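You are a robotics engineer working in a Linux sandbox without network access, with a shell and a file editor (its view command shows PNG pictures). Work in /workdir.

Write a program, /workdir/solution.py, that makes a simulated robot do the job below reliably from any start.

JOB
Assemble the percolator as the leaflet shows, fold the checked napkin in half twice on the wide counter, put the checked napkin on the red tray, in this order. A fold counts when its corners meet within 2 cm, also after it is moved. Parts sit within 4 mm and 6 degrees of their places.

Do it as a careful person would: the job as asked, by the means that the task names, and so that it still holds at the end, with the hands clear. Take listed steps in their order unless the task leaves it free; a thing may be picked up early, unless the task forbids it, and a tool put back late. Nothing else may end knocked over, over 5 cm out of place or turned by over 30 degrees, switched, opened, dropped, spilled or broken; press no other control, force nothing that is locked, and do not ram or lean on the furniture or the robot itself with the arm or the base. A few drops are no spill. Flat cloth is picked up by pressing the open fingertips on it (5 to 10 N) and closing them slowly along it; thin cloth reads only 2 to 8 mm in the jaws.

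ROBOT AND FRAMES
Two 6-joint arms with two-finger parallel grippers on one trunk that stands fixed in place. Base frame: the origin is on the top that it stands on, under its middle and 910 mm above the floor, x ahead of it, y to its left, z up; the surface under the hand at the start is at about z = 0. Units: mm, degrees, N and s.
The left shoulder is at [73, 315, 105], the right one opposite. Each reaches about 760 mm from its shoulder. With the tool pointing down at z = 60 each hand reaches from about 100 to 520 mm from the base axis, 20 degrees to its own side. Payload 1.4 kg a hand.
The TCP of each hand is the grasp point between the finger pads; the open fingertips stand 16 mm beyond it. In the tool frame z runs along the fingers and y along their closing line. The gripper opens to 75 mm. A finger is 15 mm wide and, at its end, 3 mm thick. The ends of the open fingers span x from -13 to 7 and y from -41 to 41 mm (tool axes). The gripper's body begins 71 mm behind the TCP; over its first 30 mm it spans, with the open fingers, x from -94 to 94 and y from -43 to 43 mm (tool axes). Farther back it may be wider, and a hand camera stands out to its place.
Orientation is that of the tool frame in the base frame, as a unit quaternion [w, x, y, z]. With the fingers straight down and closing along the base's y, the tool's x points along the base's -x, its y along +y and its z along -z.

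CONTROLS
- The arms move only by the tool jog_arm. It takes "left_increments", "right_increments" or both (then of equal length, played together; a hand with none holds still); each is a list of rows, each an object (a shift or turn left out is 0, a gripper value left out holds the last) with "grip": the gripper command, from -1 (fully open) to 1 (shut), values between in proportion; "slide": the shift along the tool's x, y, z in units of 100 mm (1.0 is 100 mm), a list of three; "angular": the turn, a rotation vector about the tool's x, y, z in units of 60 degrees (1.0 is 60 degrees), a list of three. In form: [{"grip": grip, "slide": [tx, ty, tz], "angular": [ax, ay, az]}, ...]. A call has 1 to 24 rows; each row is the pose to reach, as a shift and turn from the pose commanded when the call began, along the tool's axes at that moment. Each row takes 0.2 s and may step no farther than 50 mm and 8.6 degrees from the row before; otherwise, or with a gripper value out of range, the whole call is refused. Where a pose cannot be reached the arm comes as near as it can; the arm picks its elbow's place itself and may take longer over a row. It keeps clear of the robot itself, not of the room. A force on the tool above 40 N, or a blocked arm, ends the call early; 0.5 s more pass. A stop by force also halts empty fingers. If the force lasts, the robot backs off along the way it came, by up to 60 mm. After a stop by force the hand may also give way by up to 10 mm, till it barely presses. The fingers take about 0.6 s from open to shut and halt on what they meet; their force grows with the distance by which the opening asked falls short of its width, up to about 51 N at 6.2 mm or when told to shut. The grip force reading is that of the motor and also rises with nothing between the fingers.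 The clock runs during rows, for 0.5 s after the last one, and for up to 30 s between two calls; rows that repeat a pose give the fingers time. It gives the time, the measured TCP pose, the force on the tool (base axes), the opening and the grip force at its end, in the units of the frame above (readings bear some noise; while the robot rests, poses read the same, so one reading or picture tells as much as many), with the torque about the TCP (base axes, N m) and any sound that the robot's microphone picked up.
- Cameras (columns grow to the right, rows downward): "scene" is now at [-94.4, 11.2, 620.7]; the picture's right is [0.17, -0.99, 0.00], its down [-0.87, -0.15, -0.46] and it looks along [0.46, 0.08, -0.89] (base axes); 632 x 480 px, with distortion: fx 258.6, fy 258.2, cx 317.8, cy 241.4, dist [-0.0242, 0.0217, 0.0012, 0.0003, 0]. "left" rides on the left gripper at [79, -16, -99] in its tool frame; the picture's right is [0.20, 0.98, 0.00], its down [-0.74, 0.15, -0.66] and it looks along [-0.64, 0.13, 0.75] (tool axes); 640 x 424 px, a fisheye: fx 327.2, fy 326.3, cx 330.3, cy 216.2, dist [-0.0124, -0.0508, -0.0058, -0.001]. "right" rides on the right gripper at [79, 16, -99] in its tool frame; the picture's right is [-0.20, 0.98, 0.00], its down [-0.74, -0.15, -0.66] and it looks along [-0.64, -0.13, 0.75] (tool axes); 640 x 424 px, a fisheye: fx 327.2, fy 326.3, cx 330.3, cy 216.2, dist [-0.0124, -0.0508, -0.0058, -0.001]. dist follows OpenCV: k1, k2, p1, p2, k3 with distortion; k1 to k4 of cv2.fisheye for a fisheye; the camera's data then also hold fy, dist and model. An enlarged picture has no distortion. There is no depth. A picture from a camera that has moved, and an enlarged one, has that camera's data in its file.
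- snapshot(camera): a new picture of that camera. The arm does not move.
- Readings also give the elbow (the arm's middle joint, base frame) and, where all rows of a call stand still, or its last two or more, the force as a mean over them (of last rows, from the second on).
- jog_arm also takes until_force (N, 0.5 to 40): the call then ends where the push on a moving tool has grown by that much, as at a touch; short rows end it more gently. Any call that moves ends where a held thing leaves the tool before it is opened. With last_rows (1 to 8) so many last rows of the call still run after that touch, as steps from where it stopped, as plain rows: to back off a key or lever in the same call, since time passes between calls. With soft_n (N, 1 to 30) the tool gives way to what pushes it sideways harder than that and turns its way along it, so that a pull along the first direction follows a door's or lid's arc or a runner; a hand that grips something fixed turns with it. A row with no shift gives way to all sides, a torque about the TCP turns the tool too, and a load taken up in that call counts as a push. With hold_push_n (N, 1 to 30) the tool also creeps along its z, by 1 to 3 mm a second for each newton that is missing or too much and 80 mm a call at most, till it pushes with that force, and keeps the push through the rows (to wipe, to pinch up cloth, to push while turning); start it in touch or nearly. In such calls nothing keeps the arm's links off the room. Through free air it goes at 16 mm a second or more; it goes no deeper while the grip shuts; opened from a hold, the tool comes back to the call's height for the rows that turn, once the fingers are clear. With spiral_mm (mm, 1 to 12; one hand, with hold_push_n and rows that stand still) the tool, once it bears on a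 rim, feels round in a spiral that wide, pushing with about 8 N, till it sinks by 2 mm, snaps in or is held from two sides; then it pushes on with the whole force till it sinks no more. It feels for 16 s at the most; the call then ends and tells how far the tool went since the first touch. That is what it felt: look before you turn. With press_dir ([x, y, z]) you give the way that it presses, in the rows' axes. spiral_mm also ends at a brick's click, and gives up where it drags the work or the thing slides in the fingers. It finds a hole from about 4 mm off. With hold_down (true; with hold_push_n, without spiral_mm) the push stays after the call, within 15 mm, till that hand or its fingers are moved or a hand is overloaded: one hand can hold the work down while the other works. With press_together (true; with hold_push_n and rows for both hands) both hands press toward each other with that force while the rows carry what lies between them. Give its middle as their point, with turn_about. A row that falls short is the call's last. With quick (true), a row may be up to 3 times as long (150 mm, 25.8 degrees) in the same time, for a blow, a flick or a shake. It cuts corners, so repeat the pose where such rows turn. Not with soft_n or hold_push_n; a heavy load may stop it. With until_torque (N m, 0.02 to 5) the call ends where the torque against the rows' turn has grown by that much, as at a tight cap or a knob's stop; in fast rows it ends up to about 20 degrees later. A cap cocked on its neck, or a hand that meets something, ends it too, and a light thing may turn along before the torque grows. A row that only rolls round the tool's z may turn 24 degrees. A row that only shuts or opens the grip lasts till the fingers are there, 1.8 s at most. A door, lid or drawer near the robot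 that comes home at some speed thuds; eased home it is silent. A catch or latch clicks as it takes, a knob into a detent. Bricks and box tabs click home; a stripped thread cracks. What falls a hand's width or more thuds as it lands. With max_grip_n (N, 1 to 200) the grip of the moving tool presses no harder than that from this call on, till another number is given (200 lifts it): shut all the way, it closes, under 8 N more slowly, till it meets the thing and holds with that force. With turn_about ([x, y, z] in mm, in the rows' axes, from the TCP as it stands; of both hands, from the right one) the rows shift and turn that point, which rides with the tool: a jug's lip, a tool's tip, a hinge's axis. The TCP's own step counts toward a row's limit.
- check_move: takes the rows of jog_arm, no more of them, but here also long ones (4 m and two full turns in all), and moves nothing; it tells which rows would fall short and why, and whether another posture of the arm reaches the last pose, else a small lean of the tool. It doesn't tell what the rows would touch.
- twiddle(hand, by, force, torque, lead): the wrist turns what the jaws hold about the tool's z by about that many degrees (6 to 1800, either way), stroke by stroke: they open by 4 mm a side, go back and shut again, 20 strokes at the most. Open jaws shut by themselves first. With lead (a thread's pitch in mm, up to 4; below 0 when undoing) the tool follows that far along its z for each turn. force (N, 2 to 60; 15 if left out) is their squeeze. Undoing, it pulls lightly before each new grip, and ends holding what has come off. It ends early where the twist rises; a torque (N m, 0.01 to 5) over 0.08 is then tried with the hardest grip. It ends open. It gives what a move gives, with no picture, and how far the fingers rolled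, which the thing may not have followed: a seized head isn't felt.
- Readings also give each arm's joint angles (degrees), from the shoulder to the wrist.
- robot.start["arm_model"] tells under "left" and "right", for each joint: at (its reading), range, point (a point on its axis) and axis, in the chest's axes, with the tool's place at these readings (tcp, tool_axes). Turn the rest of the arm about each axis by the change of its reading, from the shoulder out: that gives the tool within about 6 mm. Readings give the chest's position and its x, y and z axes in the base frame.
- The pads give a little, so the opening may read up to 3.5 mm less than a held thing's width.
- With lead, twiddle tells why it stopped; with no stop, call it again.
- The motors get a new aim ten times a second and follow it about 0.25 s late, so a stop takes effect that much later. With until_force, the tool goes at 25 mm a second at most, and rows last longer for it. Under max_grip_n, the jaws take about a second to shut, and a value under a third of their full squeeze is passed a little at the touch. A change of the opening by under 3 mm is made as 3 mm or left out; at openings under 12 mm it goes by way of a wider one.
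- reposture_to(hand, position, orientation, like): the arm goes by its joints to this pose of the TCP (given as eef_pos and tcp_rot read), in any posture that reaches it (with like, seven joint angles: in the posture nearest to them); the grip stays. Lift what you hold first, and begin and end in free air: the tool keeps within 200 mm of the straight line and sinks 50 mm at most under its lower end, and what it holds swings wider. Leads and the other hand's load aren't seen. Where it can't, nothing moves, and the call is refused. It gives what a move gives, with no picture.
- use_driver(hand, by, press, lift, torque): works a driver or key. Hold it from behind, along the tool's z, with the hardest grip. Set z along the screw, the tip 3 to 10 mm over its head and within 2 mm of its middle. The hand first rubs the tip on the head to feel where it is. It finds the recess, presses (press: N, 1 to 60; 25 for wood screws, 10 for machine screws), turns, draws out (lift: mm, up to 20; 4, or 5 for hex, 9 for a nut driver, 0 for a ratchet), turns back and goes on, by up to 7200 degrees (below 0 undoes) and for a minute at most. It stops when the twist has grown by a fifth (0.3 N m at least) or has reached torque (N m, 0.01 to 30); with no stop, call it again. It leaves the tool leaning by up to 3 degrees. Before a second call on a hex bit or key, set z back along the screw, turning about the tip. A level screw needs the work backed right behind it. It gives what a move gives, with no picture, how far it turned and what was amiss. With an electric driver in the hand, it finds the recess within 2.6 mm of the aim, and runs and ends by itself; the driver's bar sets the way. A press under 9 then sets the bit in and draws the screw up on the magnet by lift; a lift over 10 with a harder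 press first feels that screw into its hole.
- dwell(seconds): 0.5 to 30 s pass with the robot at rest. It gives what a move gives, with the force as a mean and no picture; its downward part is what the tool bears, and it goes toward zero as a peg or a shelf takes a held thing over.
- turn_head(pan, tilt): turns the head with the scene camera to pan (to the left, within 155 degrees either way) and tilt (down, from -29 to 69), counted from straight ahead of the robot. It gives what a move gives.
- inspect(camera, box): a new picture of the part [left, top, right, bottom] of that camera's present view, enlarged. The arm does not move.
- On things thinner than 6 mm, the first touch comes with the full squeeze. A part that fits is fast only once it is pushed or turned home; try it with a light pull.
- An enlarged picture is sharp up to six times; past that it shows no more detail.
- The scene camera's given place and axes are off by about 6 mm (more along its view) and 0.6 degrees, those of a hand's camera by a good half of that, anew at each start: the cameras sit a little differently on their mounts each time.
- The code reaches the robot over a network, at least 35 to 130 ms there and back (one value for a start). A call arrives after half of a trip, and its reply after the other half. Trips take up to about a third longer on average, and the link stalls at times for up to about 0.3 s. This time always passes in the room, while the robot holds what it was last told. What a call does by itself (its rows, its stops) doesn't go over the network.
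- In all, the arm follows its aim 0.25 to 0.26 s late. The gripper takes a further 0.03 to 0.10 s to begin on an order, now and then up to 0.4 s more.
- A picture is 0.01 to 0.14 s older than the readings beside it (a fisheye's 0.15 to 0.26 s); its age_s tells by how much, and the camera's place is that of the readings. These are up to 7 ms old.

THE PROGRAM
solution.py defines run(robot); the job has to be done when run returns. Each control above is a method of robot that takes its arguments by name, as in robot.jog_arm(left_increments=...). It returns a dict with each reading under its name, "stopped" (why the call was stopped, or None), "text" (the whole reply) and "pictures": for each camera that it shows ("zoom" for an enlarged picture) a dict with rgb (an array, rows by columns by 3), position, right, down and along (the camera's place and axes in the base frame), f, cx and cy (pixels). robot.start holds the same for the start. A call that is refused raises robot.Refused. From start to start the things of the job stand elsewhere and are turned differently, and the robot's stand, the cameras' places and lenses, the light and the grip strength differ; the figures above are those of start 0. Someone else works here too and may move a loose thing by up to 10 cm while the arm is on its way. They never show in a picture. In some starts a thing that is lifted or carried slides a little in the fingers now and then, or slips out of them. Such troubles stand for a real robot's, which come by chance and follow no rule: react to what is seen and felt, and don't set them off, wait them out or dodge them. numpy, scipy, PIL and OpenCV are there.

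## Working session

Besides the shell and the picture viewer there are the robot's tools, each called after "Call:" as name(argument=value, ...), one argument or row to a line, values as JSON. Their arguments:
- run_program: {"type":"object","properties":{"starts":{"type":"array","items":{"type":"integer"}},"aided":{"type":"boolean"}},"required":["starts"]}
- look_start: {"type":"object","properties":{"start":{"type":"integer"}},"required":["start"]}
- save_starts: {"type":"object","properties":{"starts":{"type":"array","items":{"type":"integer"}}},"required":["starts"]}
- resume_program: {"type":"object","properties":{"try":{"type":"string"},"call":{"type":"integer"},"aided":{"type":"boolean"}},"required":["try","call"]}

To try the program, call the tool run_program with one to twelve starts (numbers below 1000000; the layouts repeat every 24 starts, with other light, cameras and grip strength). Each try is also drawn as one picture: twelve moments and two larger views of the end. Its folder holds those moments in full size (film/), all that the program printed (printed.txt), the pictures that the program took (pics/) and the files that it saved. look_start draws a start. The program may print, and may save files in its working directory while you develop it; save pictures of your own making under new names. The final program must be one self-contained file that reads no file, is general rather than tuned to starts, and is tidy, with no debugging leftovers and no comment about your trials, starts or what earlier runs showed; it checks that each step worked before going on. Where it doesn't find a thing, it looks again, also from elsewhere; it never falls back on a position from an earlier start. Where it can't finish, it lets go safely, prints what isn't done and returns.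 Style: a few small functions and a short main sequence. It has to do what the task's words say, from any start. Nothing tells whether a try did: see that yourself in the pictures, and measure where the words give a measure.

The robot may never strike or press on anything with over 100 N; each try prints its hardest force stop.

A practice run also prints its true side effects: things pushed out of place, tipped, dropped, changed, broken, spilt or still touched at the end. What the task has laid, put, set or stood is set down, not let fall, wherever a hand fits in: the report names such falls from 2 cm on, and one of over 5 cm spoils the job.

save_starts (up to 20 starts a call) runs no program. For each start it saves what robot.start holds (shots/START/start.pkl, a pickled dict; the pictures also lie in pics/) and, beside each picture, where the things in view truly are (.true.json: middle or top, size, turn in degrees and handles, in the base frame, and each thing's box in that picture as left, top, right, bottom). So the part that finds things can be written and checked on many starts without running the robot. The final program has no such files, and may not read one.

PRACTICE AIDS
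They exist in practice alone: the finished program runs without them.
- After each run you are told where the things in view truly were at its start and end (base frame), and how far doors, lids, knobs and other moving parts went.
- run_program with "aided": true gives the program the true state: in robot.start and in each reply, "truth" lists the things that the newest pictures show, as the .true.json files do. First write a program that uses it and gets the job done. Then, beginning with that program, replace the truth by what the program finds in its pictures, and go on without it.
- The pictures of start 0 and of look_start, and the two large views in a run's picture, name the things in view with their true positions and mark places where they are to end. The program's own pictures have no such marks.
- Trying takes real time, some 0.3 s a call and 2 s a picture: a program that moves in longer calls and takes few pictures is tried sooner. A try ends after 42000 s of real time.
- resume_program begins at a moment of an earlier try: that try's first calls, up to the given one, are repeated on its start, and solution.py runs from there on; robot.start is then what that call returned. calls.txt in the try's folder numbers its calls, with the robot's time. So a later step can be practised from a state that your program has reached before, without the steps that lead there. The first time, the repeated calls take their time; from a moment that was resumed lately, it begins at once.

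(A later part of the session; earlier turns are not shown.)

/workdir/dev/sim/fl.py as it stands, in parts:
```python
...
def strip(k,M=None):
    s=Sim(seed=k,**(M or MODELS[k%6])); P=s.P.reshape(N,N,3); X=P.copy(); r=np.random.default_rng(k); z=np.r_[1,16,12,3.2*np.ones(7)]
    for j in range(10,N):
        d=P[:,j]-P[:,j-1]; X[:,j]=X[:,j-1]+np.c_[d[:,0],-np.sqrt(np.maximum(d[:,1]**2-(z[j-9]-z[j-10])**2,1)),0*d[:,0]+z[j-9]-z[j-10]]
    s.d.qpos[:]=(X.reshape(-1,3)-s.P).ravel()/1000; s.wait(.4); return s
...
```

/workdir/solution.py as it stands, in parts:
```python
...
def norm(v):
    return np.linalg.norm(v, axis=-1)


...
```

Call:
run_program(
  starts=[240,241,242,243,244,245,246,247,248,249,250,251],
)

```text
start 240: the program ran to its end; ended at 628 s after 494 calls; force stops 0; side effects: none; picture: runs/172_start240/film.png
truly, at the start (base frame, mm): percolator middle [365.0, 108.0, 58.0], turned 176.0 degrees; pump stem middle [224.0, 380.0, 56.0], turned 122.0 degrees; coil spring middle [305.0, 354.0, 12.0], turned 122.0 degrees; coffee strainer middle [285.0, 269.0, 22.0], turned 122.0 degrees; spreader disc middle [397.0, 338.0, 10.0], turned 122.0 degrees; percolator lid middle [326.0, 440.0, 24.0], turned 122.0 degrees; checked napkin middle [422.0, -206.0, 0.0], its own corners [[238.0, -36.0, 1.0], [255.0, -379.0, 1.0], [597.0, -368.0, 1.0], [579.0, -26.0, 1.0]], 100% lying open; wide counter top [400.0, 70.0, 0.0], turned -90.0 degrees; red tray top [307.0, 360.0, 4.0], turned 122.0 degrees; red tray middle [307.0, 360.0, 6.0], turned 122.0 degrees; microwave door middle [481.0, -493.0, 144.0], turned to 0.0 degrees (shut 0.0, open 100.0); microwave time dial middle [236.0, -468.0, 149.0], turned to 0.0 degrees (shut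 0.0, open 330.0); microwave stop button middle [258.0, -477.0, 47.0], slid to -0.0 (shut 0.0, open 2.0); microwave start button middle [214.0, -477.0, 47.0], slid to -0.0 (shut 0.0, open 2.0); orange t-shirt middle [195.0, 794.0, 2.0], its own corners (two of the hem, then the upper outer ends) [[362.0, 1025.0, 2.0], [29.0, 1025.0, 2.0], [-57.0, 679.0, 3.0], [447.0, 679.0, 3.0]], the middle of its top edge [195.0, 591.0, 2.0], 100% lying open; microwave turntable middle [472.0, -663.0, 49.0], turned to 0.0 degrees (shut 0.0, open 90.0)
truly, at the end (base frame, mm): percolator middle [366.0, 107.0, 58.0], turned 177.0 degrees; percolator lid middle [356.0, 107.0, 129.0], turned 61.0 degrees; checked napkin middle [311.0, 360.0, 8.0], its own corners [[279.0, 250.0, 5.0], [265.0, 254.0, 5.0], [263.0, 261.0, 6.0], [261.0, 267.0, 7.0]], 27% lying open; wide counter top [400.0, 70.0, 0.0], turned -90.0 degrees; red tray top [307.0, 360.0, 4.0], turned 122.0 degrees; microwave time dial middle [236.0, -468.0, 149.0], turned to 0.0 degrees (shut 0.0, open 330.0); microwave door middle [481.0, -493.0, 144.0], turned to 0.0 degrees (shut 0.0, open 100.0); microwave stop button middle [258.0, -477.0, 47.0], slid to -0.0 (shut 0.0, open 2.0); red tray middle [307.0, 360.0, 6.0], turned 122.0 degrees; microwave start button middle [214.0, -477.0, 47.0], slid to -0.0 (shut 0.0, open 2.0); glass dish middle [425.0, -678.0, 296.0], turned 180.0 degrees
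truly, parts that move: microwave door turns from 0 (shut) to 100 (open) degrees: 0 at the start, 0 to 0 on the way, 0 at the end; microwave time dial turns from 0 (shut) to 330 (open) degrees: 0 at the start, 0 to 0 on the way, 0 at the end; microwave stop button slides from 0 (shut) to 2 (open) mm: -0 at the start, -0 to -0 on the way, -0 at the end; microwave start button slides from 0 (shut) to 2 (open) mm: -0 at the start, -0 to -0 on the way, -0 at the end; microwave turntable turns from 0 (shut) to 90 (open) degrees: 0 at the start, 0 to 0 on the way, 0 at the end; toaster cancel button slides from 0 (shut) to 2 (open) mm: -0 at the start, -0 to -0 on the way, -0 at the end; toaster browning dial turns from 0 (shut) to 250 (open) degrees: 100 at the start, 100 to 100 on the way, 100 at the end; back bar stool seat turns from -90 (shut) to 90 (open) degrees: 0 at the start, 0 to 0 on the way, 0 at the end
Trying again: the spreader disc is not where it was seen

start 241: the program ran to its end; ended at 696 s after 537 calls; force stops 0; side effects: none; picture: runs/172_start241/film.png
truly, at the start (base frame, mm): percolator middle [271.0, 50.0, 58.0], turned -2.0 degrees; pump stem middle [380.0, 369.0, 56.0], turned 3.0 degrees; coil spring middle [319.0, 310.0, 12.0], turned 3.0 degrees; coffee strainer middle [254.0, 368.0, 22.0], turned 3.0 degrees; spreader disc middle [261.0, 237.0, 10.0], turned 3.0 degrees; percolator lid middle [385.0, 251.0, 24.0], turned 3.0 degrees; checked napkin middle [390.0, -229.0, 0.0], its own corners [[187.0, -82.0, 1.0], [245.0, -421.0, 1.0], [583.0, -370.0, 1.0], [525.0, -31.0, 1.0]], 100% lying open; wide counter top [400.0, 20.0, 0.0], turned -90.0 degrees; red tray top [324.0, 306.0, 4.0], turned 3.0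 degrees; red tray middle [324.0, 306.0, 6.0], turned 3.0 degrees; microwave door middle [481.0, -543.0, 144.0], turned to 0.0 degrees (shut 0.0, open 100.0); microwave time dial middle [236.0, -518.0, 149.0], turned to 0.0 degrees (shut 0.0, open 330.0); microwave stop button middle [258.0, -527.0, 47.0], slid to -0.0 (shut 0.0, open 2.0); microwave start button middle [214.0, -527.0, 47.0], slid to -0.0 (shut 0.0, open 2.0); percolator leaflet middle [699.0, 154.0, 133.0], turned -96.0 degrees; splint basket middle [630.0, 630.0, 43.0], turned -180.0 degrees
truly, at the end (base frame, mm): percolator middle [271.0, 50.0, 58.0], turned -2.0 degrees; percolator lid middle [281.0, 49.0, 129.0], turned -39.0 degrees; checked napkin middle [306.0, 309.0, 10.0], its own corners [[370.0, 218.0, 17.0], [357.0, 215.0, 5.0], [356.0, 210.0, 6.0], [359.0, 216.0, 16.0]], 27% lying open; wide counter top [400.0, 20.0, 0.0], turned -90.0 degrees; red tray top [324.0, 306.0, 4.0], turned 3.0 degrees; microwave time dial middle [236.0, -518.0, 149.0], turned to 0.0 degrees (shut 0.0, open 330.0); microwave door middle [481.0, -543.0, 144.0], turned to 0.0 degrees (shut 0.0, open 100.0); red tray middle [324.0, 306.0, 6.0], turned 3.0 degrees; microwave stop button middle [258.0, -527.0, 47.0], slid to -0.0 (shut 0.0, open 2.0); microwave start button middle [214.0, -527.0, 47.0], slid to -0.0 (shut 0.0, open 2.0); glass dish middle [425.0, -728.0, 296.0], turned 180.0 degrees
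truly, parts that move: microwave door turns from 0 (shut) to 100 (open) degrees: 0 at the start, 0 to 0 on the way, 0 at the end; microwave time dial turns from 0 (shut) to 330 (open) degrees: 0 at the start, 0 to 0 on the way, 0 at the end; microwave stop button slides from 0 (shut) to 2 (open) mm: -0 at the start, -0 to -0 on the way, -0 at the end; microwave start button slides from 0 (shut) to 2 (open) mm: -0 at the start, -0 to -0 on the way, -0 at the end; microwave turntable turns from 0 (shut) to 90 (open) degrees: 0 at the start, 0 to 0 on the way, 0 at the end; toaster cancel button slides from 0 (shut) to 2 (open) mm: -0 at the start, -0 to -0 on the way, -0 at the end; toaster browning dial turns from 0 (shut) to 250 (open) degrees: 100 at the start, 100 to 100 on the way, 100 at the end; back bar stool seat turns from -90 (shut) to 90 (open) degrees: 0 at the start, 0 to 0 on the way, 0 at the end

start 242: the program ran to its end; ended at 654 s after 524 calls; force stops 0; side effects: none; picture: runs/172_start242/film.png
truly, at the start (base frame, mm): percolator middle [431.0, 58.0, 58.0], turned 157.0 degrees; pump stem middle [255.0, 235.0, 56.0], turned 179.0 degrees; coil spring middle [320.0, 289.0, 12.0], turned 179.0 degrees; coffee strainer middle [381.0, 226.0, 22.0], turned 179.0 degrees; spreader disc middle [383.0, 358.0, 10.0], turned 179.0 degrees; percolator lid middle [259.0, 353.0, 24.0], turned 179.0 degrees; checked napkin middle [412.0, -269.0, 0.0], its own corners [[240.0, -87.0, 1.0], [234.0, -430.0, 1.0], [575.0, -442.0, 1.0], [582.0, -100.0, 1.0]], 100% lying open; wide counter top [400.0, 20.0, 0.0], turned -90.0 degrees; red tray top [316.0, 294.0, 4.0], turned 179.0 degrees; red tray middle [316.0, 294.0,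 6.0], turned 179.0 degrees; microwave door middle [481.0, -543.0, 144.0], turned to 0.0 degrees (shut 0.0, open 100.0); microwave time dial middle [236.0, -518.0, 149.0], turned to 0.0 degrees (shut 0.0, open 330.0); microwave stop button middle [258.0, -527.0, 47.0], slid to -0.0 (shut 0.0, open 2.0); microwave start button middle [214.0, -527.0, 47.0], slid to -0.0 (shut 0.0, open 2.0); percolator leaflet middle [741.0, 104.0, 133.0], turned -89.0 degrees; splint basket middle [630.0, 630.0, 43.0], turned -180.0 degrees
truly, at the end (base frame, mm): percolator middle [432.0, 57.0, 58.0], turned 157.0 degrees; percolator lid middle [423.0, 61.0, 129.0], turned 120.0 degrees; checked napkin middle [318.0, 290.0, 9.0], its own corners [[268.0, 184.0, 11.0], [280.0, 202.0, 5.0], [269.0, 202.0, 6.0], [249.0, 193.0, 18.0]], 29% lying open; wide counter top [400.0, 20.0, 0.0], turned -90.0 degrees; red tray top [316.0, 294.0, 4.0], turned 179.0 degrees; microwave time dial middle [236.0, -518.0, 149.0], turned to 0.0 degrees (shut 0.0, open 330.0); microwave door middle [481.0, -543.0, 144.0], turned to 0.0 degrees (shut 0.0, open 100.0); red tray middle [316.0, 294.0, 6.0], turned 179.0 degrees; microwave stop button middle [258.0, -527.0, 47.0], slid to -0.0 (shut 0.0, open 2.0); microwave start button middle [214.0, -527.0, 47.0], slid to -0.0 (shut 0.0, open 2.0); glass dish middle [425.0, -728.0, 296.0], turned 180.0 degrees
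truly, parts that move: microwave door turns from 0 (shut) to 100 (open) degrees: 0 at the start, 0 to 0 on the way, 0 at the end; microwave time dial turns from 0 (shut) to 330 (open) degrees: 0 at the start, 0 to 0 on the way, 0 at the end; microwave stop button slides from 0 (shut) to 2 (open) mm: -0 at the start, -0 to -0 on the way, -0 at the end; microwave start button slides from 0 (shut) to 2 (open) mm: -0 at the start, -0 to -0 on the way, -0 at the end; microwave turntable turns from 0 (shut) to 90 (open) degrees: 0 at the start, 0 to 0 on the way, 0 at the end; toaster cancel button slides from 0 (shut) to 2 (open) mm: -0 at the start, -0 to -0 on the way, -0 at the end; toaster browning dial turns from 0 (shut) to 250 (open) degrees: 100 at the start, 100 to 100 on the way, 100 at the end

start 243: the program ran to its end; ended at 606 s after 457 calls; force stops 0; side effects: none; picture: runs/172_start243/film.png
truly, at the start (base frame, mm): percolator middle [441.0, 120.0, 58.0], turned -131.0 degrees; pump stem middle [281.0, 349.0, 56.0], turned -178.0 degrees; coffee strainer middle [407.0, 349.0, 22.0], turned -178.0 degrees; spreader disc middle [402.0, 480.0, 10.0], turned -178.0 degrees; percolator lid middle [278.0, 467.0, 24.0], turned -178.0 degrees; checked napkin middle [392.0, -166.0, 0.0], its own corners [[164.0, -63.0, 1.0], [288.0, -384.0, 1.0], [609.0, -266.0, 1.0], [486.0, 54.0, 1.0]], 100% lying open; wide counter top [400.0, 70.0, 0.0], turned -90.0 degrees; red tray top [339.0, 412.0, 4.0], turned -178.0 degrees; red tray middle [339.0, 412.0, 6.0], turned -178.0 degrees; microwave door middle [481.0, -493.0, 144.0], turned to 0.0 degrees (shut 0.0, open 100.0); microwave time dial middle [236.0, -468.0, 149.0],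 turned to 0.0 degrees (shut 0.0, open 330.0); microwave stop button middle [258.0, -477.0, 47.0], slid to -0.0 (shut 0.0, open 2.0); microwave start button middle [214.0, -477.0, 47.0], slid to -0.0 (shut 0.0, open 2.0); orange t-shirt middle [195.0, 794.0, 2.0], its own corners (two of the hem, then the upper outer ends) [[362.0, 1025.0, 2.0], [29.0, 1025.0, 2.0], [-57.0, 679.0, 3.0], [447.0, 679.0, 3.0]], the middle of its top edge [195.0, 591.0, 2.0], 100% lying open; microwave turntable middle [472.0, -663.0, 49.0], turned to 0.0 degrees (shut 0.0, open 90.0)
truly, at the end (base frame, mm): percolator middle [441.0, 119.0, 58.0], turned -131.0 degrees; percolator lid middle [435.0, 112.0, 129.0], turned 119.0 degrees; checked napkin middle [326.0, 415.0, 9.0], its own corners [[282.0, 314.0, 13.0], [282.0, 311.0, 5.0], [271.0, 317.0, 6.0], [273.0, 324.0, 16.0]], 26% lying open; wide counter top [400.0, 70.0, 0.0], turned -90.0 degrees; red tray top [339.0, 412.0, 4.0], turned -178.0 degrees; microwave time dial middle [236.0, -468.0, 149.0], turned to 0.0 degrees (shut 0.0, open 330.0); microwave door middle [481.0, -493.0, 144.0], turned to 0.0 degrees (shut 0.0, open 100.0); microwave stop button middle [258.0, -477.0, 47.0], slid to -0.0 (shut 0.0, open 2.0); microwave start button middle [214.0, -477.0, 47.0], slid to -0.0 (shut 0.0, open 2.0); red tray middle [339.0, 412.0, 6.0], turned -178.0 degrees; glass dish middle [425.0, -678.0, 296.0], turned 180.0 degrees
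truly, parts that move: microwave door turns from 0 (shut) to 100 (open) degrees: 0 at the start, 0 to 0 on the way, 0 at the end; microwave time dial turns from 0 (shut) to 330 (open) degrees: 0 at the start, 0 to 0 on the way, 0 at the end; microwave stop button slides from 0 (shut) to 2 (open) mm: -0 at the start, -0 to -0 on the way, -0 at the end; microwave start button slides from 0 (shut) to 2 (open) mm: -0 at the start, -0 to -0 on the way, -0 at the end; microwave turntable turns from 0 (shut) to 90 (open) degrees: 0 at the start, 0 to 0 on the way, 0 at the end; toaster cancel button slides from 0 (shut) to 2 (open) mm: -0 at the start, -0 to -0 on the way, -0 at the end; toaster browning dial turns from 0 (shut) to 250 (open) degrees: 100 at the start, 100 to 100 on the way, 100 at the end

start 244: the program ran to its end; ended at 661 s after 510 calls; force stops 0; side effects: none; picture: runs/172_start244/film.png
truly, at the start (base frame, mm): percolator middle [410.0, 139.0, 58.0], turned -155.0 degrees; pump stem middle [406.0, 322.0, 56.0], turned -88.0 degrees; coil spring middle [348.0, 385.0, 12.0], turned -88.0 degrees; coffee strainer middle [408.0, 449.0, 22.0], turned -88.0 degrees; spreader disc middle [276.0, 445.0, 10.0], turned -88.0 degrees; percolator lid middle [288.0, 321.0, 24.0], turned -88.0 degrees; checked napkin middle [375.0, -202.0, 0.0], its own corners [[186.0, -38.0, 1.0], [214.0, -380.0, 1.0], [555.0, -359.0, 1.0], [527.0, -17.0, 1.0]], 100% lying open; wide counter top [400.0, 20.0, 0.0], turned -90.0 degrees; red tray top [344.0, 381.0, 4.0], turned -88.0 degrees; red tray middle [344.0, 381.0, 6.0], turned -88.0 degrees; microwave door middle [481.0, -543.0, 144.0], turned to 0.0 degrees (shut 0.0, open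 100.0); orange t-shirt middle [195.0, 744.0, 2.0], its own corners (two of the hem, then the upper outer ends) [[362.0, 975.0, 2.0], [29.0, 975.0, 2.0], [-57.0, 629.0, 3.0], [447.0, 629.0, 3.0]], the middle of its top edge [195.0, 541.0, 2.0], 100% lying open; microwave time dial middle [236.0, -518.0, 149.0], turned to 0.0 degrees (shut 0.0, open 330.0); microwave stop button middle [258.0, -527.0, 47.0], slid to -0.0 (shut 0.0, open 2.0); microwave start button middle [214.0, -527.0, 47.0], slid to -0.0 (shut 0.0, open 2.0); microwave turntable middle [472.0, -713.0, 49.0], turned to 0.0 degrees (shut 0.0, open 90.0)
truly, at the end (base frame, mm): percolator middle [411.0, 139.0, 58.0], turned -155.0 degrees; percolator lid middle [402.0, 135.0, 129.0], turned -132.0 degrees; checked napkin middle [329.0, 383.0, 9.0], its own corners [[288.0, 281.0, 21.0], [284.0, 297.0, 5.0], [277.0, 294.0, 5.0], [273.0, 299.0, 24.0]], 28% lying open; wide counter top [400.0, 20.0, 0.0], turned -90.0 degrees; red tray top [344.0, 381.0, 4.0], turned -88.0 degrees; microwave time dial middle [236.0, -518.0, 149.0], turned to 0.0 degrees (shut 0.0, open 330.0); microwave door middle [481.0, -543.0, 144.0], turned to 0.0 degrees (shut 0.0, open 100.0); red tray middle [344.0, 381.0, 6.0], turned -88.0 degrees; microwave stop button middle [258.0, -527.0, 47.0], slid to -0.0 (shut 0.0, open 2.0); microwave start button middle [214.0, -527.0, 47.0], slid to -0.0 (shut 0.0, open 2.0)
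truly, parts that move: microwave door turns from 0 (shut) to 100 (open) degrees: 0 at the start, 0 to 0 on the way, 0 at the end; microwave time dial turns from 0 (shut) to 330 (open) degrees: 0 at the start, 0 to 0 on the way, 0 at the end; microwave stop button slides from 0 (shut) to 2 (open) mm: -0 at the start, -0 to -0 on the way, -0 at the end; microwave start button slides from 0 (shut) to 2 (open) mm: -0 at the start, -0 to -0 on the way, -0 at the end; microwave turntable turns from 0 (shut) to 90 (open) degrees: 0 at the start, 0 to 0 on the way, 0 at the end; toaster cancel button slides from 0 (shut) to 2 (open) mm: -0 at the start, -0 to -0 on the way, -0 at the end; toaster browning dial turns from 0 (shut) to 250 (open) degrees: 100 at the start, 100 to 100 on the way, 100 at the end

start 245: the program ran to its end; ended at 739 s after 538 calls; force stops 0; side effects: none; picture: runs/172_start245/film.png
truly, at the start (base frame, mm): percolator middle [386.0, 98.0, 58.0], turned -168.0 degrees; pump stem middle [278.0, 461.0, 56.0], turned 86.0 degrees; coil spring middle [329.0, 393.0, 12.0], turned 86.0 degrees; coffee strainer middle [263.0, 336.0, 22.0], turned 86.0 degrees; spreader disc middle [394.0, 326.0, 10.0], turned 86.0 degrees; percolator lid middle [395.0, 450.0, 24.0], turned 86.0 degrees; checked napkin middle [353.0, -197.0, 0.0], its own corners [[136.0, -73.0, 1.0], [228.0, -403.0, 1.0], [560.0, -318.0, 1.0], [468.0, 12.0, 1.0]], 100% lying open; red tray top [333.0, 397.0, 4.0], turned 86.0 degrees; red tray middle [333.0, 397.0, 6.0], turned 86.0 degrees; microwave door middle [481.0, -493.0, 144.0], turned to 0.0 degrees (shut 0.0, open 100.0); microwave time dial middle [236.0, -468.0, 149.0], turned to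 0.0 degrees (shut 0.0, open 330.0); microwave stop button middle [258.0, -477.0, 47.0], slid to -0.0 (shut 0.0, open 2.0); orange t-shirt middle [195.0, 794.0, 2.0], its own corners (two of the hem, then the upper outer ends) [[362.0, 1025.0, 2.0], [29.0, 1025.0, 2.0], [-57.0, 679.0, 3.0], [447.0, 679.0, 3.0]], the middle of its top edge [195.0, 591.0, 2.0], 100% lying open; microwave start button middle [214.0, -477.0, 47.0], slid to -0.0 (shut 0.0, open 2.0); microwave turntable middle [472.0, -663.0, 49.0], turned to 0.0 degrees (shut 0.0, open 90.0); splint basket middle [630.0, 680.0, 43.0], turned -180.0 degrees
truly, at the end (base frame, mm): percolator middle [386.0, 97.0, 58.0], turned -168.0 degrees; percolator lid middle [376.0, 95.0, 129.0], turned 29.0 degrees; checked napkin middle [311.0, 384.0, 9.0], its own corners [[216.0, 324.0, 13.0], [232.0, 317.0, 5.0], [225.0, 327.0, 5.0], [221.0, 319.0, 14.0]], 26% lying open; red tray top [333.0, 397.0, 4.0], turned 86.0 degrees; microwave time dial middle [236.0, -468.0, 149.0], turned to 0.0 degrees (shut 0.0, open 330.0); microwave door middle [481.0, -493.0, 144.0], turned to -0.0 degrees (shut 0.0, open 100.0); microwave stop button middle [258.0, -477.0, 47.0], slid to -0.0 (shut 0.0, open 2.0); red tray middle [333.0, 397.0, 6.0], turned 86.0 degrees; microwave start button middle [214.0, -477.0, 47.0], slid to -0.0 (shut 0.0, open 2.0); glass dish middle [425.0, -678.0, 296.0], turned 180.0 degrees
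truly, parts that move: microwave door turns from 0 (shut) to 100 (open) degrees: 0 at the start, 0 to 0 on the way, -0 at the end; microwave time dial turns from 0 (shut) to 330 (open) degrees: 0 at the start, 0 to 0 on the way, 0 at the end; microwave stop button slides from 0 (shut) to 2 (open) mm: -0 at the start, -0 to -0 on the way, -0 at the end; microwave start button slides from 0 (shut) to 2 (open) mm: -0 at the start, -0 to -0 on the way, -0 at the end; microwave turntable turns from 0 (shut) to 90 (open) degrees: 0 at the start, 0 to 0 on the way, 0 at the end; toaster cancel button slides from 0 (shut) to 2 (open) mm: -0 at the start, -0 to -0 on the way, -0 at the end; toaster browning dial turns from 0 (shut) to 250 (open) degrees: 100 at the start, 100 to 100 on the way, 100 at the end

start 246: the program ran to its end; ended at 738 s after 596 calls; force stops 0; side effects: none; picture: runs/172_start246/film.png
truly, at the start (base frame, mm): percolator middle [397.0, 113.0, 58.0], turned 34.0 degrees; pump stem middle [277.0, 458.0, 56.0], turned 101.0 degrees; coil spring middle [344.0, 405.0, 12.0], turned 101.0 degrees; coffee strainer middle [295.0, 333.0, 22.0], turned 101.0 degrees; spreader disc middle [425.0, 357.0, 10.0], turned 101.0 degrees; percolator lid middle [393.0, 478.0, 24.0], turned 101.0 degrees; checked napkin middle [400.0, -146.0, 0.0], its own corners [[220.0, 28.0, 1.0], [229.0, -316.0, 1.0], [571.0, -312.0, 1.0], [562.0, 31.0, 1.0]], 100% lying open; wide counter top [400.0, 70.0, 0.0], turned -90.0 degrees; red tray top [347.0, 410.0, 4.0], turned 101.0 degrees; red tray middle [347.0, 410.0, 6.0], turned 101.0 degrees; microwave door middle [481.0, -493.0, 144.0], turned to 0.0 degrees (shut 0.0, open 100.0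); microwave time dial middle [236.0, -468.0, 149.0], turned to 0.0 degrees (shut 0.0, open 330.0); microwave stop button middle [258.0, -477.0, 47.0], slid to -0.0 (shut 0.0, open 2.0); microwave start button middle [214.0, -477.0, 47.0], slid to -0.0 (shut 0.0, open 2.0); orange t-shirt middle [195.0, 794.0, 2.0], its own corners (two of the hem, then the upper outer ends) [[362.0, 1025.0, 2.0], [29.0, 1025.0, 2.0], [-57.0, 679.0, 3.0], [447.0, 679.0, 3.0]], the middle of its top edge [195.0, 591.0, 2.0], 100% lying open; microwave turntable middle [472.0, -663.0, 49.0], turned to 0.0 degrees (shut 0.0, open 90.0)
truly, at the end (base frame, mm): percolator middle [397.0, 113.0, 58.0], turned 35.0 degrees; percolator lid middle [405.0, 119.0, 129.0], turned 44.0 degrees; checked napkin middle [346.0, 385.0, 9.0], its own corners [[284.0, 294.0, 11.0], [315.0, 288.0, 5.0], [302.0, 289.0, 5.0], [271.0, 295.0, 17.0]], 28% lying open; wide counter top [400.0, 70.0, 0.0], turned -90.0 degrees; red tray top [348.0, 409.0, 4.0], turned 101.0 degrees; microwave time dial middle [236.0, -468.0, 149.0], turned to 0.0 degrees (shut 0.0, open 330.0); microwave door middle [481.0, -493.0, 144.0], turned to 0.0 degrees (shut 0.0, open 100.0); microwave stop button middle [258.0, -477.0, 47.0], slid to -0.0 (shut 0.0, open 2.0); red tray middle [348.0, 409.0, 6.0], turned 101.0 degrees; microwave start button middle [214.0, -477.0, 47.0], slid to -0.0 (shut 0.0, open 2.0); glass dish middle [425.0, -678.0, 296.0], turned 180.0 degrees; percolator leaflet middle [627.0, 272.0, 133.0], turned -90.0 degrees
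truly, parts that move: microwave door turns from 0 (shut) to 100 (open) degrees: 0 at the start, 0 to 0 on the way, 0 at the end; microwave time dial turns from 0 (shut) to 330 (open) degrees: 0 at the start, 0 to 0 on the way, 0 at the end; microwave stop button slides from 0 (shut) to 2 (open) mm: -0 at the start, -0 to -0 on the way, -0 at the end; microwave start button slides from 0 (shut) to 2 (open) mm: -0 at the start, -0 to -0 on the way, -0 at the end; microwave turntable turns from 0 (shut) to 90 (open) degrees: 0 at the start, 0 to 0 on the way, 0 at the end; toaster cancel button slides from 0 (shut) to 2 (open) mm: -0 at the start, -0 to -0 on the way, -0 at the end; toaster browning dial turns from 0 (shut) to 250 (open) degrees: 100 at the start, 100 to 100 on the way, 100 at the end

start 247: the program ran to its end; ended at 734 s after 567 calls; force stops 0; side effects: none; picture: runs/172_start247/film.png
truly, at the start (base frame, mm): percolator middle [326.0, 106.0, 58.0], turned -173.0 degrees; pump stem middle [414.0, 278.0, 56.0], turned -81.0 degrees; coil spring middle [348.0, 333.0, 12.0], turned -81.0 degrees; coffee strainer middle [400.0, 404.0, 22.0], turned -81.0 degrees; spreader disc middle [270.0, 384.0, 10.0], turned -81.0 degrees; percolator lid middle [297.0, 262.0, 24.0], turned -81.0 degrees; checked napkin middle [375.0, -177.0, 0.0], its own corners [[173.0, -30.0, 1.0], [229.0, -368.0, 1.0], [568.0, -318.0, 1.0], [511.0, 20.0, 1.0]], 100% lying open; wide counter top [400.0, 70.0, 0.0], turned -90.0 degrees; red tray top [345.0, 328.0, 4.0], turned -81.0 degrees; red tray middle [345.0, 328.0, 6.0], turned -81.0 degrees; microwave door middle [481.0, -493.0, 144.0], turned to 0.0 degrees (shut 0.0, open 100.0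); microwave time dial middle [236.0, -468.0, 149.0], turned to 0.0 degrees (shut 0.0, open 330.0); microwave stop button middle [258.0, -477.0, 47.0], slid to -0.0 (shut 0.0, open 2.0); percolator leaflet middle [659.0, 262.0, 133.0], turned -88.0 degrees; microwave start button middle [214.0, -477.0, 47.0], slid to -0.0 (shut 0.0, open 2.0); microwave turntable middle [472.0, -663.0, 49.0], turned to 0.0 degrees (shut 0.0, open 90.0)
truly, at the end (base frame, mm): percolator middle [327.0, 105.0, 58.0], turned -173.0 degrees; percolator lid middle [317.0, 104.0, 129.0], turned -111.0 degrees; checked napkin middle [337.0, 320.0, 7.0], its own corners [[436.0, 267.0, 5.0], [428.0, 260.0, 5.0], [425.0, 255.0, 5.0], [427.0, 249.0, 6.0]], 26% lying open; wide counter top [400.0, 70.0, 0.0], turned -90.0 degrees; red tray top [345.0, 328.0, 4.0], turned -81.0 degrees; microwave time dial middle [236.0, -468.0, 149.0], turned to 0.0 degrees (shut 0.0, open 330.0); microwave door middle [481.0, -493.0, 144.0], turned to 0.0 degrees (shut 0.0, open 100.0); red tray middle [345.0, 328.0, 6.0], turned -81.0 degrees; microwave stop button middle [258.0, -477.0, 47.0], slid to -0.0 (shut 0.0, open 2.0); microwave start button middle [214.0, -477.0, 47.0], slid to -0.0 (shut 0.0, open 2.0); glass dish middle [425.0, -678.0, 296.0], turned 180.0 degrees; percolator leaflet middle [659.0, 262.0, 133.0], turned -88.0 degrees
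truly, parts that move: microwave door turns from 0 (shut) to 100 (open) degrees: 0 at the start, 0 to 0 on the way, 0 at the end; microwave time dial turns from 0 (shut) to 330 (open) degrees: 0 at the start, 0 to 0 on the way, 0 at the end; microwave stop button slides from 0 (shut) to 2 (open) mm: -0 at the start, -0 to -0 on the way, -0 at the end; microwave start button slides from 0 (shut) to 2 (open) mm: -0 at the start, -0 to -0 on the way, -0 at the end; microwave turntable turns from 0 (shut) to 90 (open) degrees: 0 at the start, 0 to 0 on the way, 0 at the end; toaster cancel button slides from 0 (shut) to 2 (open) mm: -0 at the start, -0 to -0 on the way, -0 at the end; toaster browning dial turns from 0 (shut) to 250 (open) degrees: 100 at the start, 100 to 100 on the way, 100 at the end

start 248: the program ran to its end; ended at 670 s after 517 calls; force stops 0; side effects: none; picture: runs/172_start248/film.png
truly, at the start (base frame, mm): percolator middle [333.0, 38.0, 58.0], turned 175.0 degrees; pump stem middle [242.0, 242.0, 56.0], turned 173.0 degrees; coil spring middle [312.0, 290.0, 12.0], turned 173.0 degrees; coffee strainer middle [366.0, 221.0, 22.0], turned 173.0 degrees; spreader disc middle [382.0, 352.0, 10.0], turned 173.0 degrees; percolator lid middle [258.0, 359.0, 24.0], turned 173.0 degrees; checked napkin middle [330.0, -194.0, 0.0], its own corners [[121.0, -56.0, 1.0], [193.0, -391.0, 1.0], [529.0, -326.0, 1.0], [457.0, 9.0, 1.0]], 100% lying open; wide counter top [350.0, 20.0, 0.0], turned -90.0 degrees; red tray top [309.0, 294.0, 4.0], turned 173.0 degrees; red tray middle [309.0, 294.0, 6.0], turned 173.0 degrees; microwave door middle [431.0, -543.0, 144.0], turned to 0.0 degrees (shut 0.0, open 100.0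); microwave stop button middle [208.0, -527.0, 47.0], slid to -0.0 (shut 0.0, open 2.0); microwave time dial middle [186.0, -518.0, 149.0], turned to 0.0 degrees (shut 0.0, open 330.0); percolator leaflet middle [671.0, 124.0, 133.0], turned -88.0 degrees; microwave start button middle [164.0, -527.0, 47.0], slid to -0.0 (shut 0.0, open 2.0); splint basket middle [580.0, 630.0, 43.0], turned -180.0 degrees
truly, at the end (base frame, mm): percolator middle [333.0, 40.0, 58.0], turned 174.0 degrees; percolator lid middle [323.0, 41.0, 129.0], turned 105.0 degrees; checked napkin middle [299.0, 289.0, 10.0], its own corners [[379.0, 221.0, 10.0], [389.0, 221.0, 5.0], [385.0, 216.0, 5.0], [381.0, 212.0, 6.0]], 25% lying open; wide counter top [350.0, 20.0, 0.0], turned -90.0 degrees; red tray top [309.0, 291.0, 4.0], turned 173.0 degrees; microwave time dial middle [186.0, -518.0, 149.0], turned to 0.0 degrees (shut 0.0, open 330.0); microwave door middle [431.0, -543.0, 144.0], turned to 0.0 degrees (shut 0.0, open 100.0); red tray middle [309.0, 291.0, 6.0], turned 173.0 degrees; microwave stop button middle [208.0, -527.0, 47.0], slid to -0.0 (shut 0.0, open 2.0); microwave start button middle [164.0, -527.0, 47.0], slid to -0.0 (shut 0.0, open 2.0); glass dish middle [375.0, -728.0, 296.0], turned 180.0 degrees
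truly, parts that move: microwave door turns from 0 (shut) to 100 (open) degrees: 0 at the start, 0 to 0 on the way, 0 at the end; microwave stop button slides from 0 (shut) to 2 (open) mm: -0 at the start, -0 to -0 on the way, -0 at the end; microwave time dial turns from 0 (shut) to 330 (open) degrees: 0 at the start, 0 to 0 on the way, 0 at the end; microwave start button slides from 0 (shut) to 2 (open) mm: -0 at the start, -0 to -0 on the way, -0 at the end; microwave turntable turns from 0 (shut) to 90 (open) degrees: 0 at the start, 0 to 0 on the way, 0 at the end; toaster cancel button slides from 0 (shut) to 2 (open) mm: -0 at the start, -0 to -0 on the way, -0 at the end; toaster browning dial turns from 0 (shut) to 250 (open) degrees: 100 at the start, 100 to 100 on the way, 100 at the end; back bar stool seat turns from -90 (shut) to 90 (open) degrees: 0 at the start, 0 to 0 on the way, 0 at the end

start 249: the program ran to its end; ended at 615 s after 478 calls; force stops 0; side effects: none; picture: runs/172_start249/film.png
truly, at the start (base frame, mm): percolator middle [412.0, 113.0, 58.0], turned 174.0 degrees; pump stem middle [229.0, 399.0, 56.0], turned 104.0 degrees; coil spring middle [299.0, 351.0, 12.0], turned 104.0 degrees; coffee strainer middle [253.0, 276.0, 22.0], turned 104.0 degrees; spreader disc middle [381.0, 307.0, 10.0], turned 104.0 degrees; percolator lid middle [344.0, 426.0, 24.0], turned 104.0 degrees; checked napkin middle [390.0, -178.0, 0.0], its own corners [[193.0, -23.0, 1.0], [237.0, -364.0, 1.0], [577.0, -326.0, 1.0], [533.0, 14.0, 1.0]], 100% lying open; wide counter top [400.0, 70.0, 0.0], turned -90.0 degrees; red tray top [301.0, 355.0, 4.0], turned 104.0 degrees; microwave door middle [481.0, -493.0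, 144.0], turned to 0.0 degrees (shut 0.0, open 100.0); red tray middle [301.0, 355.0, 6.0], turned 104.0 degrees; microwave time dial middle [236.0, -468.0, 149.0], turned to 0.0 degrees (shut 0.0, open 330.0); microwave stop button middle [258.0, -477.0, 47.0], slid to -0.0 (shut 0.0, open 2.0); microwave start button middle [214.0, -477.0, 47.0], slid to -0.0 (shut 0.0, open 2.0); orange t-shirt middle [195.0, 794.0, 2.0], its own corners (two of the hem, then the upper outer ends) [[362.0, 1025.0, 2.0], [29.0, 1025.0, 2.0], [-57.0, 679.0, 3.0], [447.0, 679.0, 3.0]], the middle of its top edge [195.0, 591.0, 2.0], 100% lying open; microwave turntable middle [472.0, -663.0, 49.0], turned to 0.0 degrees (shut 0.0, open 90.0)
truly, at the end (base frame, mm): percolator middle [411.0, 111.0, 58.0], turned 175.0 degrees; percolator lid middle [401.0, 112.0, 129.0], turned 52.0 degrees; checked napkin middle [308.0, 364.0, 11.0], its own corners [[261.0, 250.0, 5.0], [251.0, 254.0, 5.0], [254.0, 252.0, 5.0], [309.0, 395.0, 17.0]], 26% lying open; wide counter top [400.0, 70.0, 0.0], turned -90.0 degrees; red tray top [302.0, 355.0, 4.0], turned 104.0 degrees; microwave time dial middle [236.0, -468.0, 149.0], turned to 0.0 degrees (shut 0.0, open 330.0); microwave door middle [481.0, -493.0, 144.0], turned to 0.0 degrees (shut 0.0, open 100.0); microwave stop button middle [258.0, -477.0, 47.0], slid to -0.0 (shut 0.0, open 2.0); red tray middle [302.0, 355.0, 6.0], turned 104.0 degrees; microwave start button middle [214.0, -477.0, 47.0], slid to -0.0 (shut 0.0, open 2.0); glass dish middle [425.0, -678.0, 296.0], turned 180.0 degrees
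truly, parts that move: microwave door turns from 0 (shut) to 100 (open) degrees: 0 at the start, 0 to 0 on the way, 0 at the end; microwave time dial turns from 0 (shut) to 330 (open) degrees: 0 at the start, 0 to 0 on the way, 0 at the end; microwave stop button slides from 0 (shut) to 2 (open) mm: -0 at the start, -0 to -0 on the way, -0 at the end; microwave start button slides from 0 (shut) to 2 (open) mm: -0 at the start, -0 to -0 on the way, -0 at the end; microwave turntable turns from 0 (shut) to 90 (open) degrees: 0 at the start, 0 to 0 on the way, 0 at the end; toaster cancel button slides from 0 (shut) to 2 (open) mm: -0 at the start, -0 to -0 on the way, -0 at the end; toaster browning dial turns from 0 (shut) to 250 (open) degrees: 100 at the start, 100 to 100 on the way, 100 at the end

start 250: the program ran to its end; ended at 636 s after 467 calls; force stops 0; side effects: none; picture: runs/172_start250/film.png
truly, at the start (base frame, mm): percolator middle [355.0, 202.0, 58.0], turned 6.0 degrees; pump stem middle [195.0, 376.0, 56.0], turned 176.0 degrees; coil spring middle [263.0, 428.0, 12.0], turned 176.0 degrees; coffee strainer middle [320.0, 362.0, 22.0], turned 176.0 degrees; spreader disc middle [329.0, 494.0, 10.0], turned 176.0 degrees; percolator lid middle [205.0, 494.0, 24.0], turned 176.0 degrees; checked napkin middle [373.0, -142.0, 0.0], its own corners [[209.0, 47.0, 1.0], [188.0, -295.0, 1.0], [529.0, -323.0, 1.0], [550.0, 19.0, 1.0]], 100% lying open; wide counter top [400.0, 120.0, 0.0], turned -90.0 degrees; red tray top [259.0, 432.0, 4.0], turned 176.0 degrees; microwave door middle [481.0, -443.0, 144.0], turned to 0.0 degrees (shut 0.0, open 100.0); microwave stop button middle [258.0, -427.0, 47.0], slid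 to -0.0 (shut 0.0, open 2.0); red tray middle [259.0, 432.0, 6.0], turned 176.0 degrees; microwave start button middle [214.0, -427.0, 47.0], slid to -0.0 (shut 0.0, open 2.0); orange t-shirt middle [195.0, 844.0, 2.0], its own corners (two of the hem, then the upper outer ends) [[362.0, 1075.0, 2.0], [29.0, 1075.0, 2.0], [-57.0, 729.0, 3.0], [447.0, 729.0, 3.0]], the middle of its top edge [195.0, 641.0, 2.0], 100% lying open; microwave turntable middle [472.0, -614.0, 49.0], turned to 0.0 degrees (shut 0.0, open 90.0); toaster cancel button middle [-10.0, -445.0, 38.0], slid to -0.0 (shut 0.0, open 2.0)
truly, at the end (base frame, mm): percolator middle [355.0, 203.0, 58.0], turned 5.0 degrees; percolator lid middle [364.0, 204.0, 129.0], turned 108.0 degrees; checked napkin middle [255.0, 428.0, 8.0], its own corners [[158.0, 356.0, 7.0], [159.0, 347.0, 5.0], [156.0, 356.0, 5.0], [254.0, 364.0, 7.0]], 27% lying open; wide counter top [400.0, 120.0, 0.0], turned -90.0 degrees; red tray top [259.0, 432.0, 4.0], turned 176.0 degrees; microwave time dial middle [236.0, -418.0, 149.0], turned to 0.0 degrees (shut 0.0, open 330.0); microwave door middle [481.0, -443.0, 144.0], turned to 0.0 degrees (shut 0.0, open 100.0); microwave stop button middle [258.0, -427.0, 47.0], slid to -0.0 (shut 0.0, open 2.0); glass dish middle [425.0, -628.0, 296.0], turned 180.0 degrees; microwave start button middle [214.0, -427.0, 47.0], slid to -0.0 (shut 0.0, open 2.0); red tray middle [259.0, 432.0, 6.0], turned 176.0 degrees; percolator leaflet middle [606.0, 335.0, 133.0], turned -104.0 degrees
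truly, parts that move: microwave door turns from 0 (shut) to 100 (open) degrees: 0 at the start, 0 to 0 on the way, 0 at the end; microwave stop button slides from 0 (shut) to 2 (open) mm: -0 at the start, -0 to -0 on the way, -0 at the end; microwave start button slides from 0 (shut) to 2 (open) mm: -0 at the start, -0 to -0 on the way, -0 at the end; microwave turntable turns from 0 (shut) to 90 (open) degrees: 0 at the start, 0 to 0 on the way, 0 at the end; toaster cancel button slides from 0 (shut) to 2 (open) mm: -0 at the start, -0 to -0 on the way, -0 at the end; microwave time dial turns from 0 (shut) to 330 (open) degrees: 0 at the start, 0 to 0 on the way, 0 at the end; peninsula top drawer slides from 0 (shut) to 382 (open) mm: 0 at the start, 0 to 0 on the way, 0 at the end; toaster browning dial turns from 0 (shut) to 250 (open) degrees: 100 at the start, 100 to 100 on the way, 100 at the end

start 251: the program ran to its end; ended at 739 s after 546 calls; force stops 0; side effects: none; picture: runs/172_start251/film.png
truly, at the start (base frame, mm): percolator middle [404.0, 77.0, 58.0], turned 5.0 degrees; pump stem middle [363.0, 315.0, 56.0], turned -113.0 degrees; coil spring middle [336.0, 396.0, 12.0], turned -113.0 degrees; coffee strainer middle [417.0, 429.0, 22.0], turned -113.0 degrees; spreader disc middle [295.0, 480.0, 10.0], turned -113.0 degrees; percolator lid middle [254.0, 362.0, 24.0], turned -113.0 degrees; checked napkin middle [370.0, -179.0, 0.0], its own corners [[169.0, -30.0, 1.0], [223.0, -369.0, 1.0], [562.0, -322.0, 1.0], [508.0, 17.0, 1.0]], 100% lying open; wide counter top [400.0, 70.0, 0.0], turned -90.0 degrees; red tray top [330.0, 393.0, 4.0], turned -113.0 degrees; red tray middle [330.0, 393.0, 6.0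], turned -113.0 degrees; microwave door middle [481.0, -493.0, 144.0], turned to 0.0 degrees (shut 0.0, open 100.0); microwave time dial middle [236.0, -468.0, 149.0], turned to 0.0 degrees (shut 0.0, open 330.0); microwave stop button middle [258.0, -477.0, 47.0], slid to -0.0 (shut 0.0, open 2.0); percolator leaflet middle [710.0, 234.0, 133.0], turned -89.0 degrees; microwave turntable middle [472.0, -663.0, 49.0], turned to 0.0 degrees (shut 0.0, open 90.0)
truly, at the end (base frame, mm): percolator middle [405.0, 77.0, 58.0], turned 5.0 degrees; percolator lid middle [414.0, 78.0, 129.0], turned -163.0 degrees; checked napkin middle [329.0, 381.0, 7.0], its own corners [[370.0, 279.0, 14.0], [374.0, 276.0, 5.0], [369.0, 275.0, 7.0], [357.0, 283.0, 16.0]], 27% lying open; wide counter top [400.0, 70.0, 0.0], turned -90.0 degrees; red tray top [330.0, 393.0, 4.0], turned -113.0 degrees; microwave time dial middle [236.0, -468.0, 149.0], turned to 0.0 degrees (shut 0.0, open 330.0); microwave door middle [481.0, -493.0, 144.0], turned to 0.0 degrees (shut 0.0, open 100.0); microwave stop button middle [258.0, -477.0, 47.0], slid to -0.0 (shut 0.0, open 2.0); red tray middle [330.0, 393.0, 6.0], turned -113.0 degrees; microwave start button middle [214.0, -477.0, 47.0], slid to -0.0 (shut 0.0, open 2.0); glass dish middle [425.0, -678.0, 296.0], turned 180.0 degrees
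truly, parts that move: microwave door turns from 0 (shut) to 100 (open) degrees: 0 at the start, 0 to 0 on the way, 0 at the end; microwave time dial turns from 0 (shut) to 330 (open) degrees: 0 at the start, 0 to 0 on the way, 0 at the end; microwave stop button slides from 0 (shut) to 2 (open) mm: -0 at the start, -0 to -0 on the way, -0 at the end; microwave turntable turns from 0 (shut) to 90 (open) degrees: 0 at the start, 0 to 0 on the way, 0 at the end; microwave start button slides from 0 (shut) to 2 (open) mm: -0 at the start, -0 to -0 on the way, -0 at the end; toaster cancel button slides from 0 (shut) to 2 (open) mm: -0 at the start, -0 to -0 on the way, -0 at the end; toaster browning dial turns from 0 (shut) to 250 (open) degrees: 100 at the start, 100 to 100 on the way, 100 at the end; toaster lever slides from 0 (shut) to 76 (open) mm: -0 at the start, -0 to -0 on the way, -0 at the end
Trying again: the lid is not where it was seen
```

```bash
cd /workdir && cp solution.py dev/final_172.py && cat > gaps.py <<'E'
import sys,re,ast,numpy as np
for l in sys.stdin:
    l=l.strip()
    if not l: continue
    n,c=l.split(' ',1); C=np.array(ast.literal_eval(c),float); D=np.linalg.norm(C[:,None]-C,axis=-1); D2=np.linalg.norm((C[:,None]-C)[...,:2],axis=-1)
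    print(n,'3D %.1f 2D %.1f'%(D.max(),D2.max()),'adjacent 3D',[round(D[i,(i+1)%4]) for i in range(4)],'2D',[round(D2[i,(i+1)%4]) for i in range(4)])
E
python3 gaps.py <<'E'
240 [[279,250,5],[265,254,5],[263,261,6],[261,267,7]]
241 [[370,218,17],[357,215,5],[356,210,6],[359,216,16]]
242 [[268,184,11],[280,202,5],[269,202,6],[249,193,18]]
243 [[282,314,13],[282,311,5],[271,317,6],[273,324,16]]
244 [[288,281,21],[284,297,5],[277,294,5],[273,299,24]]
245 [[216,324,13],[232,317,5],[225,327,5],[221,319,14]]
246 [[284,294,11],[315,288,5],[302,289,5],[271,295,17]]
247 [[436,267,5],[428,260,5],[425,255,5],[427,249,6]]
248 [[379,221,10],[389,221,5],[385,216,5],[381,212,6]]
249 [[261,250,5],[251,254,5],[254,252,5],[309,395,17]]
250 [[158,356,7],[159,347,5],[156,356,5],[254,364,7]]
251 [[370,279,14],[374,276,5],[369,275,7],[357,283,16]]
E
ls runs/172_start240/pics | tail -30 | tr '\n' ' '
```

```text
240 3D 24.8 2D 24.8 adjacent 3D [15, 7, 6, 25] 2D [15, 7, 6, 25]
241 3D 19.5 2D 16.1 adjacent 3D [18, 5, 12, 11] 2D [13, 5, 7, 11]
242 3D 34.8 2D 32.3 adjacent 3D [22, 11, 25, 22] 2D [22, 11, 22, 21]
243 3D 19.3 2D 15.8 adjacent 3D [9, 13, 12, 14] 2D [3, 13, 7, 13]
244 3D 23.6 2D 23.4 adjacent 3D [23, 8, 20, 24] 2D [16, 8, 6, 23]
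245 3D 19.2 2D 17.5 adjacent 3D [19, 12, 13, 7] 2D [17, 12, 9, 7]
246 3D 46.1 2D 44.6 adjacent 3D [32, 13, 34, 14] 2D [32, 13, 32, 13]
247 3D 20.1 2D 20.1 adjacent 3D [11, 6, 6, 20] 2D [11, 6, 6, 20]
248 3D 12.1 2D 12.0 adjacent 3D [11, 6, 6, 10] 2D [10, 6, 6, 9]
249 3D 153.7 2D 153.2 adjacent 3D [11, 4, 154, 153] 2D [11, 4, 153, 153]
250 3D 98.3 2D 98.3 adjacent 3D [9, 9, 98, 96] 2D [9, 9, 98, 96]
251 3D 21.4 2D 18.4 adjacent 3D [10, 5, 17, 14] 2D [5, 5, 14, 14]
411_zoom.json 411_zoom.png 414_right.json 414_right.png 417_zoom.json 417_zoom.png 427_zoom.json 427_zoom.png 430_zoom.json 430_zoom.png 431_zoom.json 431_zoom.png 432_zoom.json 432_zoom.png 433_zoom.json 433_zoom.png 434_zoom.json 434_zoom.png 437_right.json 437_right.png 476_zoom.json 476_zoom.png 479_left.json 479_left.png 525_zoom.json 525_zoom.png 529_left.json 529_left.png 543_zoom.json 543_zoom.png 
```

```bash
cd /workdir; ls runs/172_start249/pics/*.png | tail -42 | xargs -n1 basename | tr '\n' ' '; sed -n 375,380p runs/172_start249/calls.txt | cut -c1-150; cat grips.py; cat tags.py
```

```text
186_zoom.png 188_zoom.png 200_zoom.png 201_zoom.png 202_zoom.png 206_right.png 241_zoom.png 244_right.png 245_left.png 246_right.png 248_left.png 249_right.png 280_zoom.png 281_zoom.png 282_zoom.png 283_zoom.png 287_right.png 333_zoom.png 337_right.png 339_right.png 343_right.png 356_right.png 360_left.png 362_left.png 365_left.png 381_left.png 399_zoom.png 403_zoom.png 406_right.png 410_zoom.png 419_zoom.png 422_zoom.png 423_zoom.png 424_zoom.png 425_zoom.png 426_zoom.png 430_right.png 456_zoom.png 459_left.png 509_zoom.png 512_left.png 527_zoom.png 375 475.0 s inspect
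376 476.2 s jog_arm
377 477.3 s jog_arm
378 477.4 s inspect
379 477.4 s inspect
380 477.8 s inspect
import sys,re,glob,cv2,numpy as np
R=[]
def g(im): return (255*(im/max(np.percentile(im,99),1)).clip(0,1)**.75).astype(np.uint8)
for d in sys.argv[1:]:
    L=open(d+'/out.txt').read().split('\n'); sp=[l for l in L if l.startswith('span')]; sr=[l for l in L if l.startswith('scrape r')]
    if not sp: continue
    span=int(re.match(r'\d+',sp[0].split()[-1])[0]); i=[k for k,l in enumerate(L) if l.startswith('down')]
    gp=max(map(int,re.search(r'gaps ([\d ]+) ',[l for l in L[i[-1]:] if l.startswith('look')][0])[1].split())) if i else 0
    ims=[cv2.resize(g(cv2.imread(sorted(glob.glob(f'{d}/s*_{t}.jpg'))[-1])[100:340,190:470]),(160,137),interpolation=cv2.INTER_AREA) for t in 'abc']
    r=np.hstack(ims); cv2.putText(r,f'{d[14:]} span{span} gap{gp} '+' '.join(sr[-1].split()[2:5]),(2,12),0,.45,(0,0,0),1); R.append((span,r))
R=[r for _,r in sorted(R,key=lambda x:x[0])]; R+=[R[0]*0]*(-len(R)%4)
cv2.imwrite('pics/m.png',np.vstack([np.hstack(R[i:i+4]) for i in range(0,len(R),4)]))
import cv2,numpy as np,sys,glob
# tags.py "a b c:0 c:1" size dirs
tags=sys.argv[1].split(); S=int(sys.argv[2]); rows=[]
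def g(im): return (255*(im/max(np.percentile(im,99),1)).clip(0,1)**.75).astype(np.uint8)
for d in sys.argv[3:]:
    ims=[]
    for t in tags:
        t,_,i=t.partition(':')
        try: im=cv2.imread(sorted(glob.glob(f'{d}/s*_{t}.jpg'))[int(i or -1)])
        except: im=np.zeros((480,632,3),np.uint8)
        im=im if im.shape[0]==260 else im[60:400,130:498] if t=='look' else im[60:440,110:522] if im.shape[0]==480 else im[:,90:550]
        ims.append(cv2.resize(g(im),(S,S*12//13),interpolation=cv2.INTER_AREA))
    r=np.hstack(ims); cv2.putText(r,d[5:],(2,14),0,.5,(0,255,255),1)
    n=-(-len(tags)*S//1950); k=-(-len(tags)//n); r=np.hstack([r,np.zeros((r.shape[0],(k*n-len(tags))*S,3),np.uint8)]); rows+=np.split(r,n,1)
cv2.imwrite('pics/m.png',np.vstack(rows))
```

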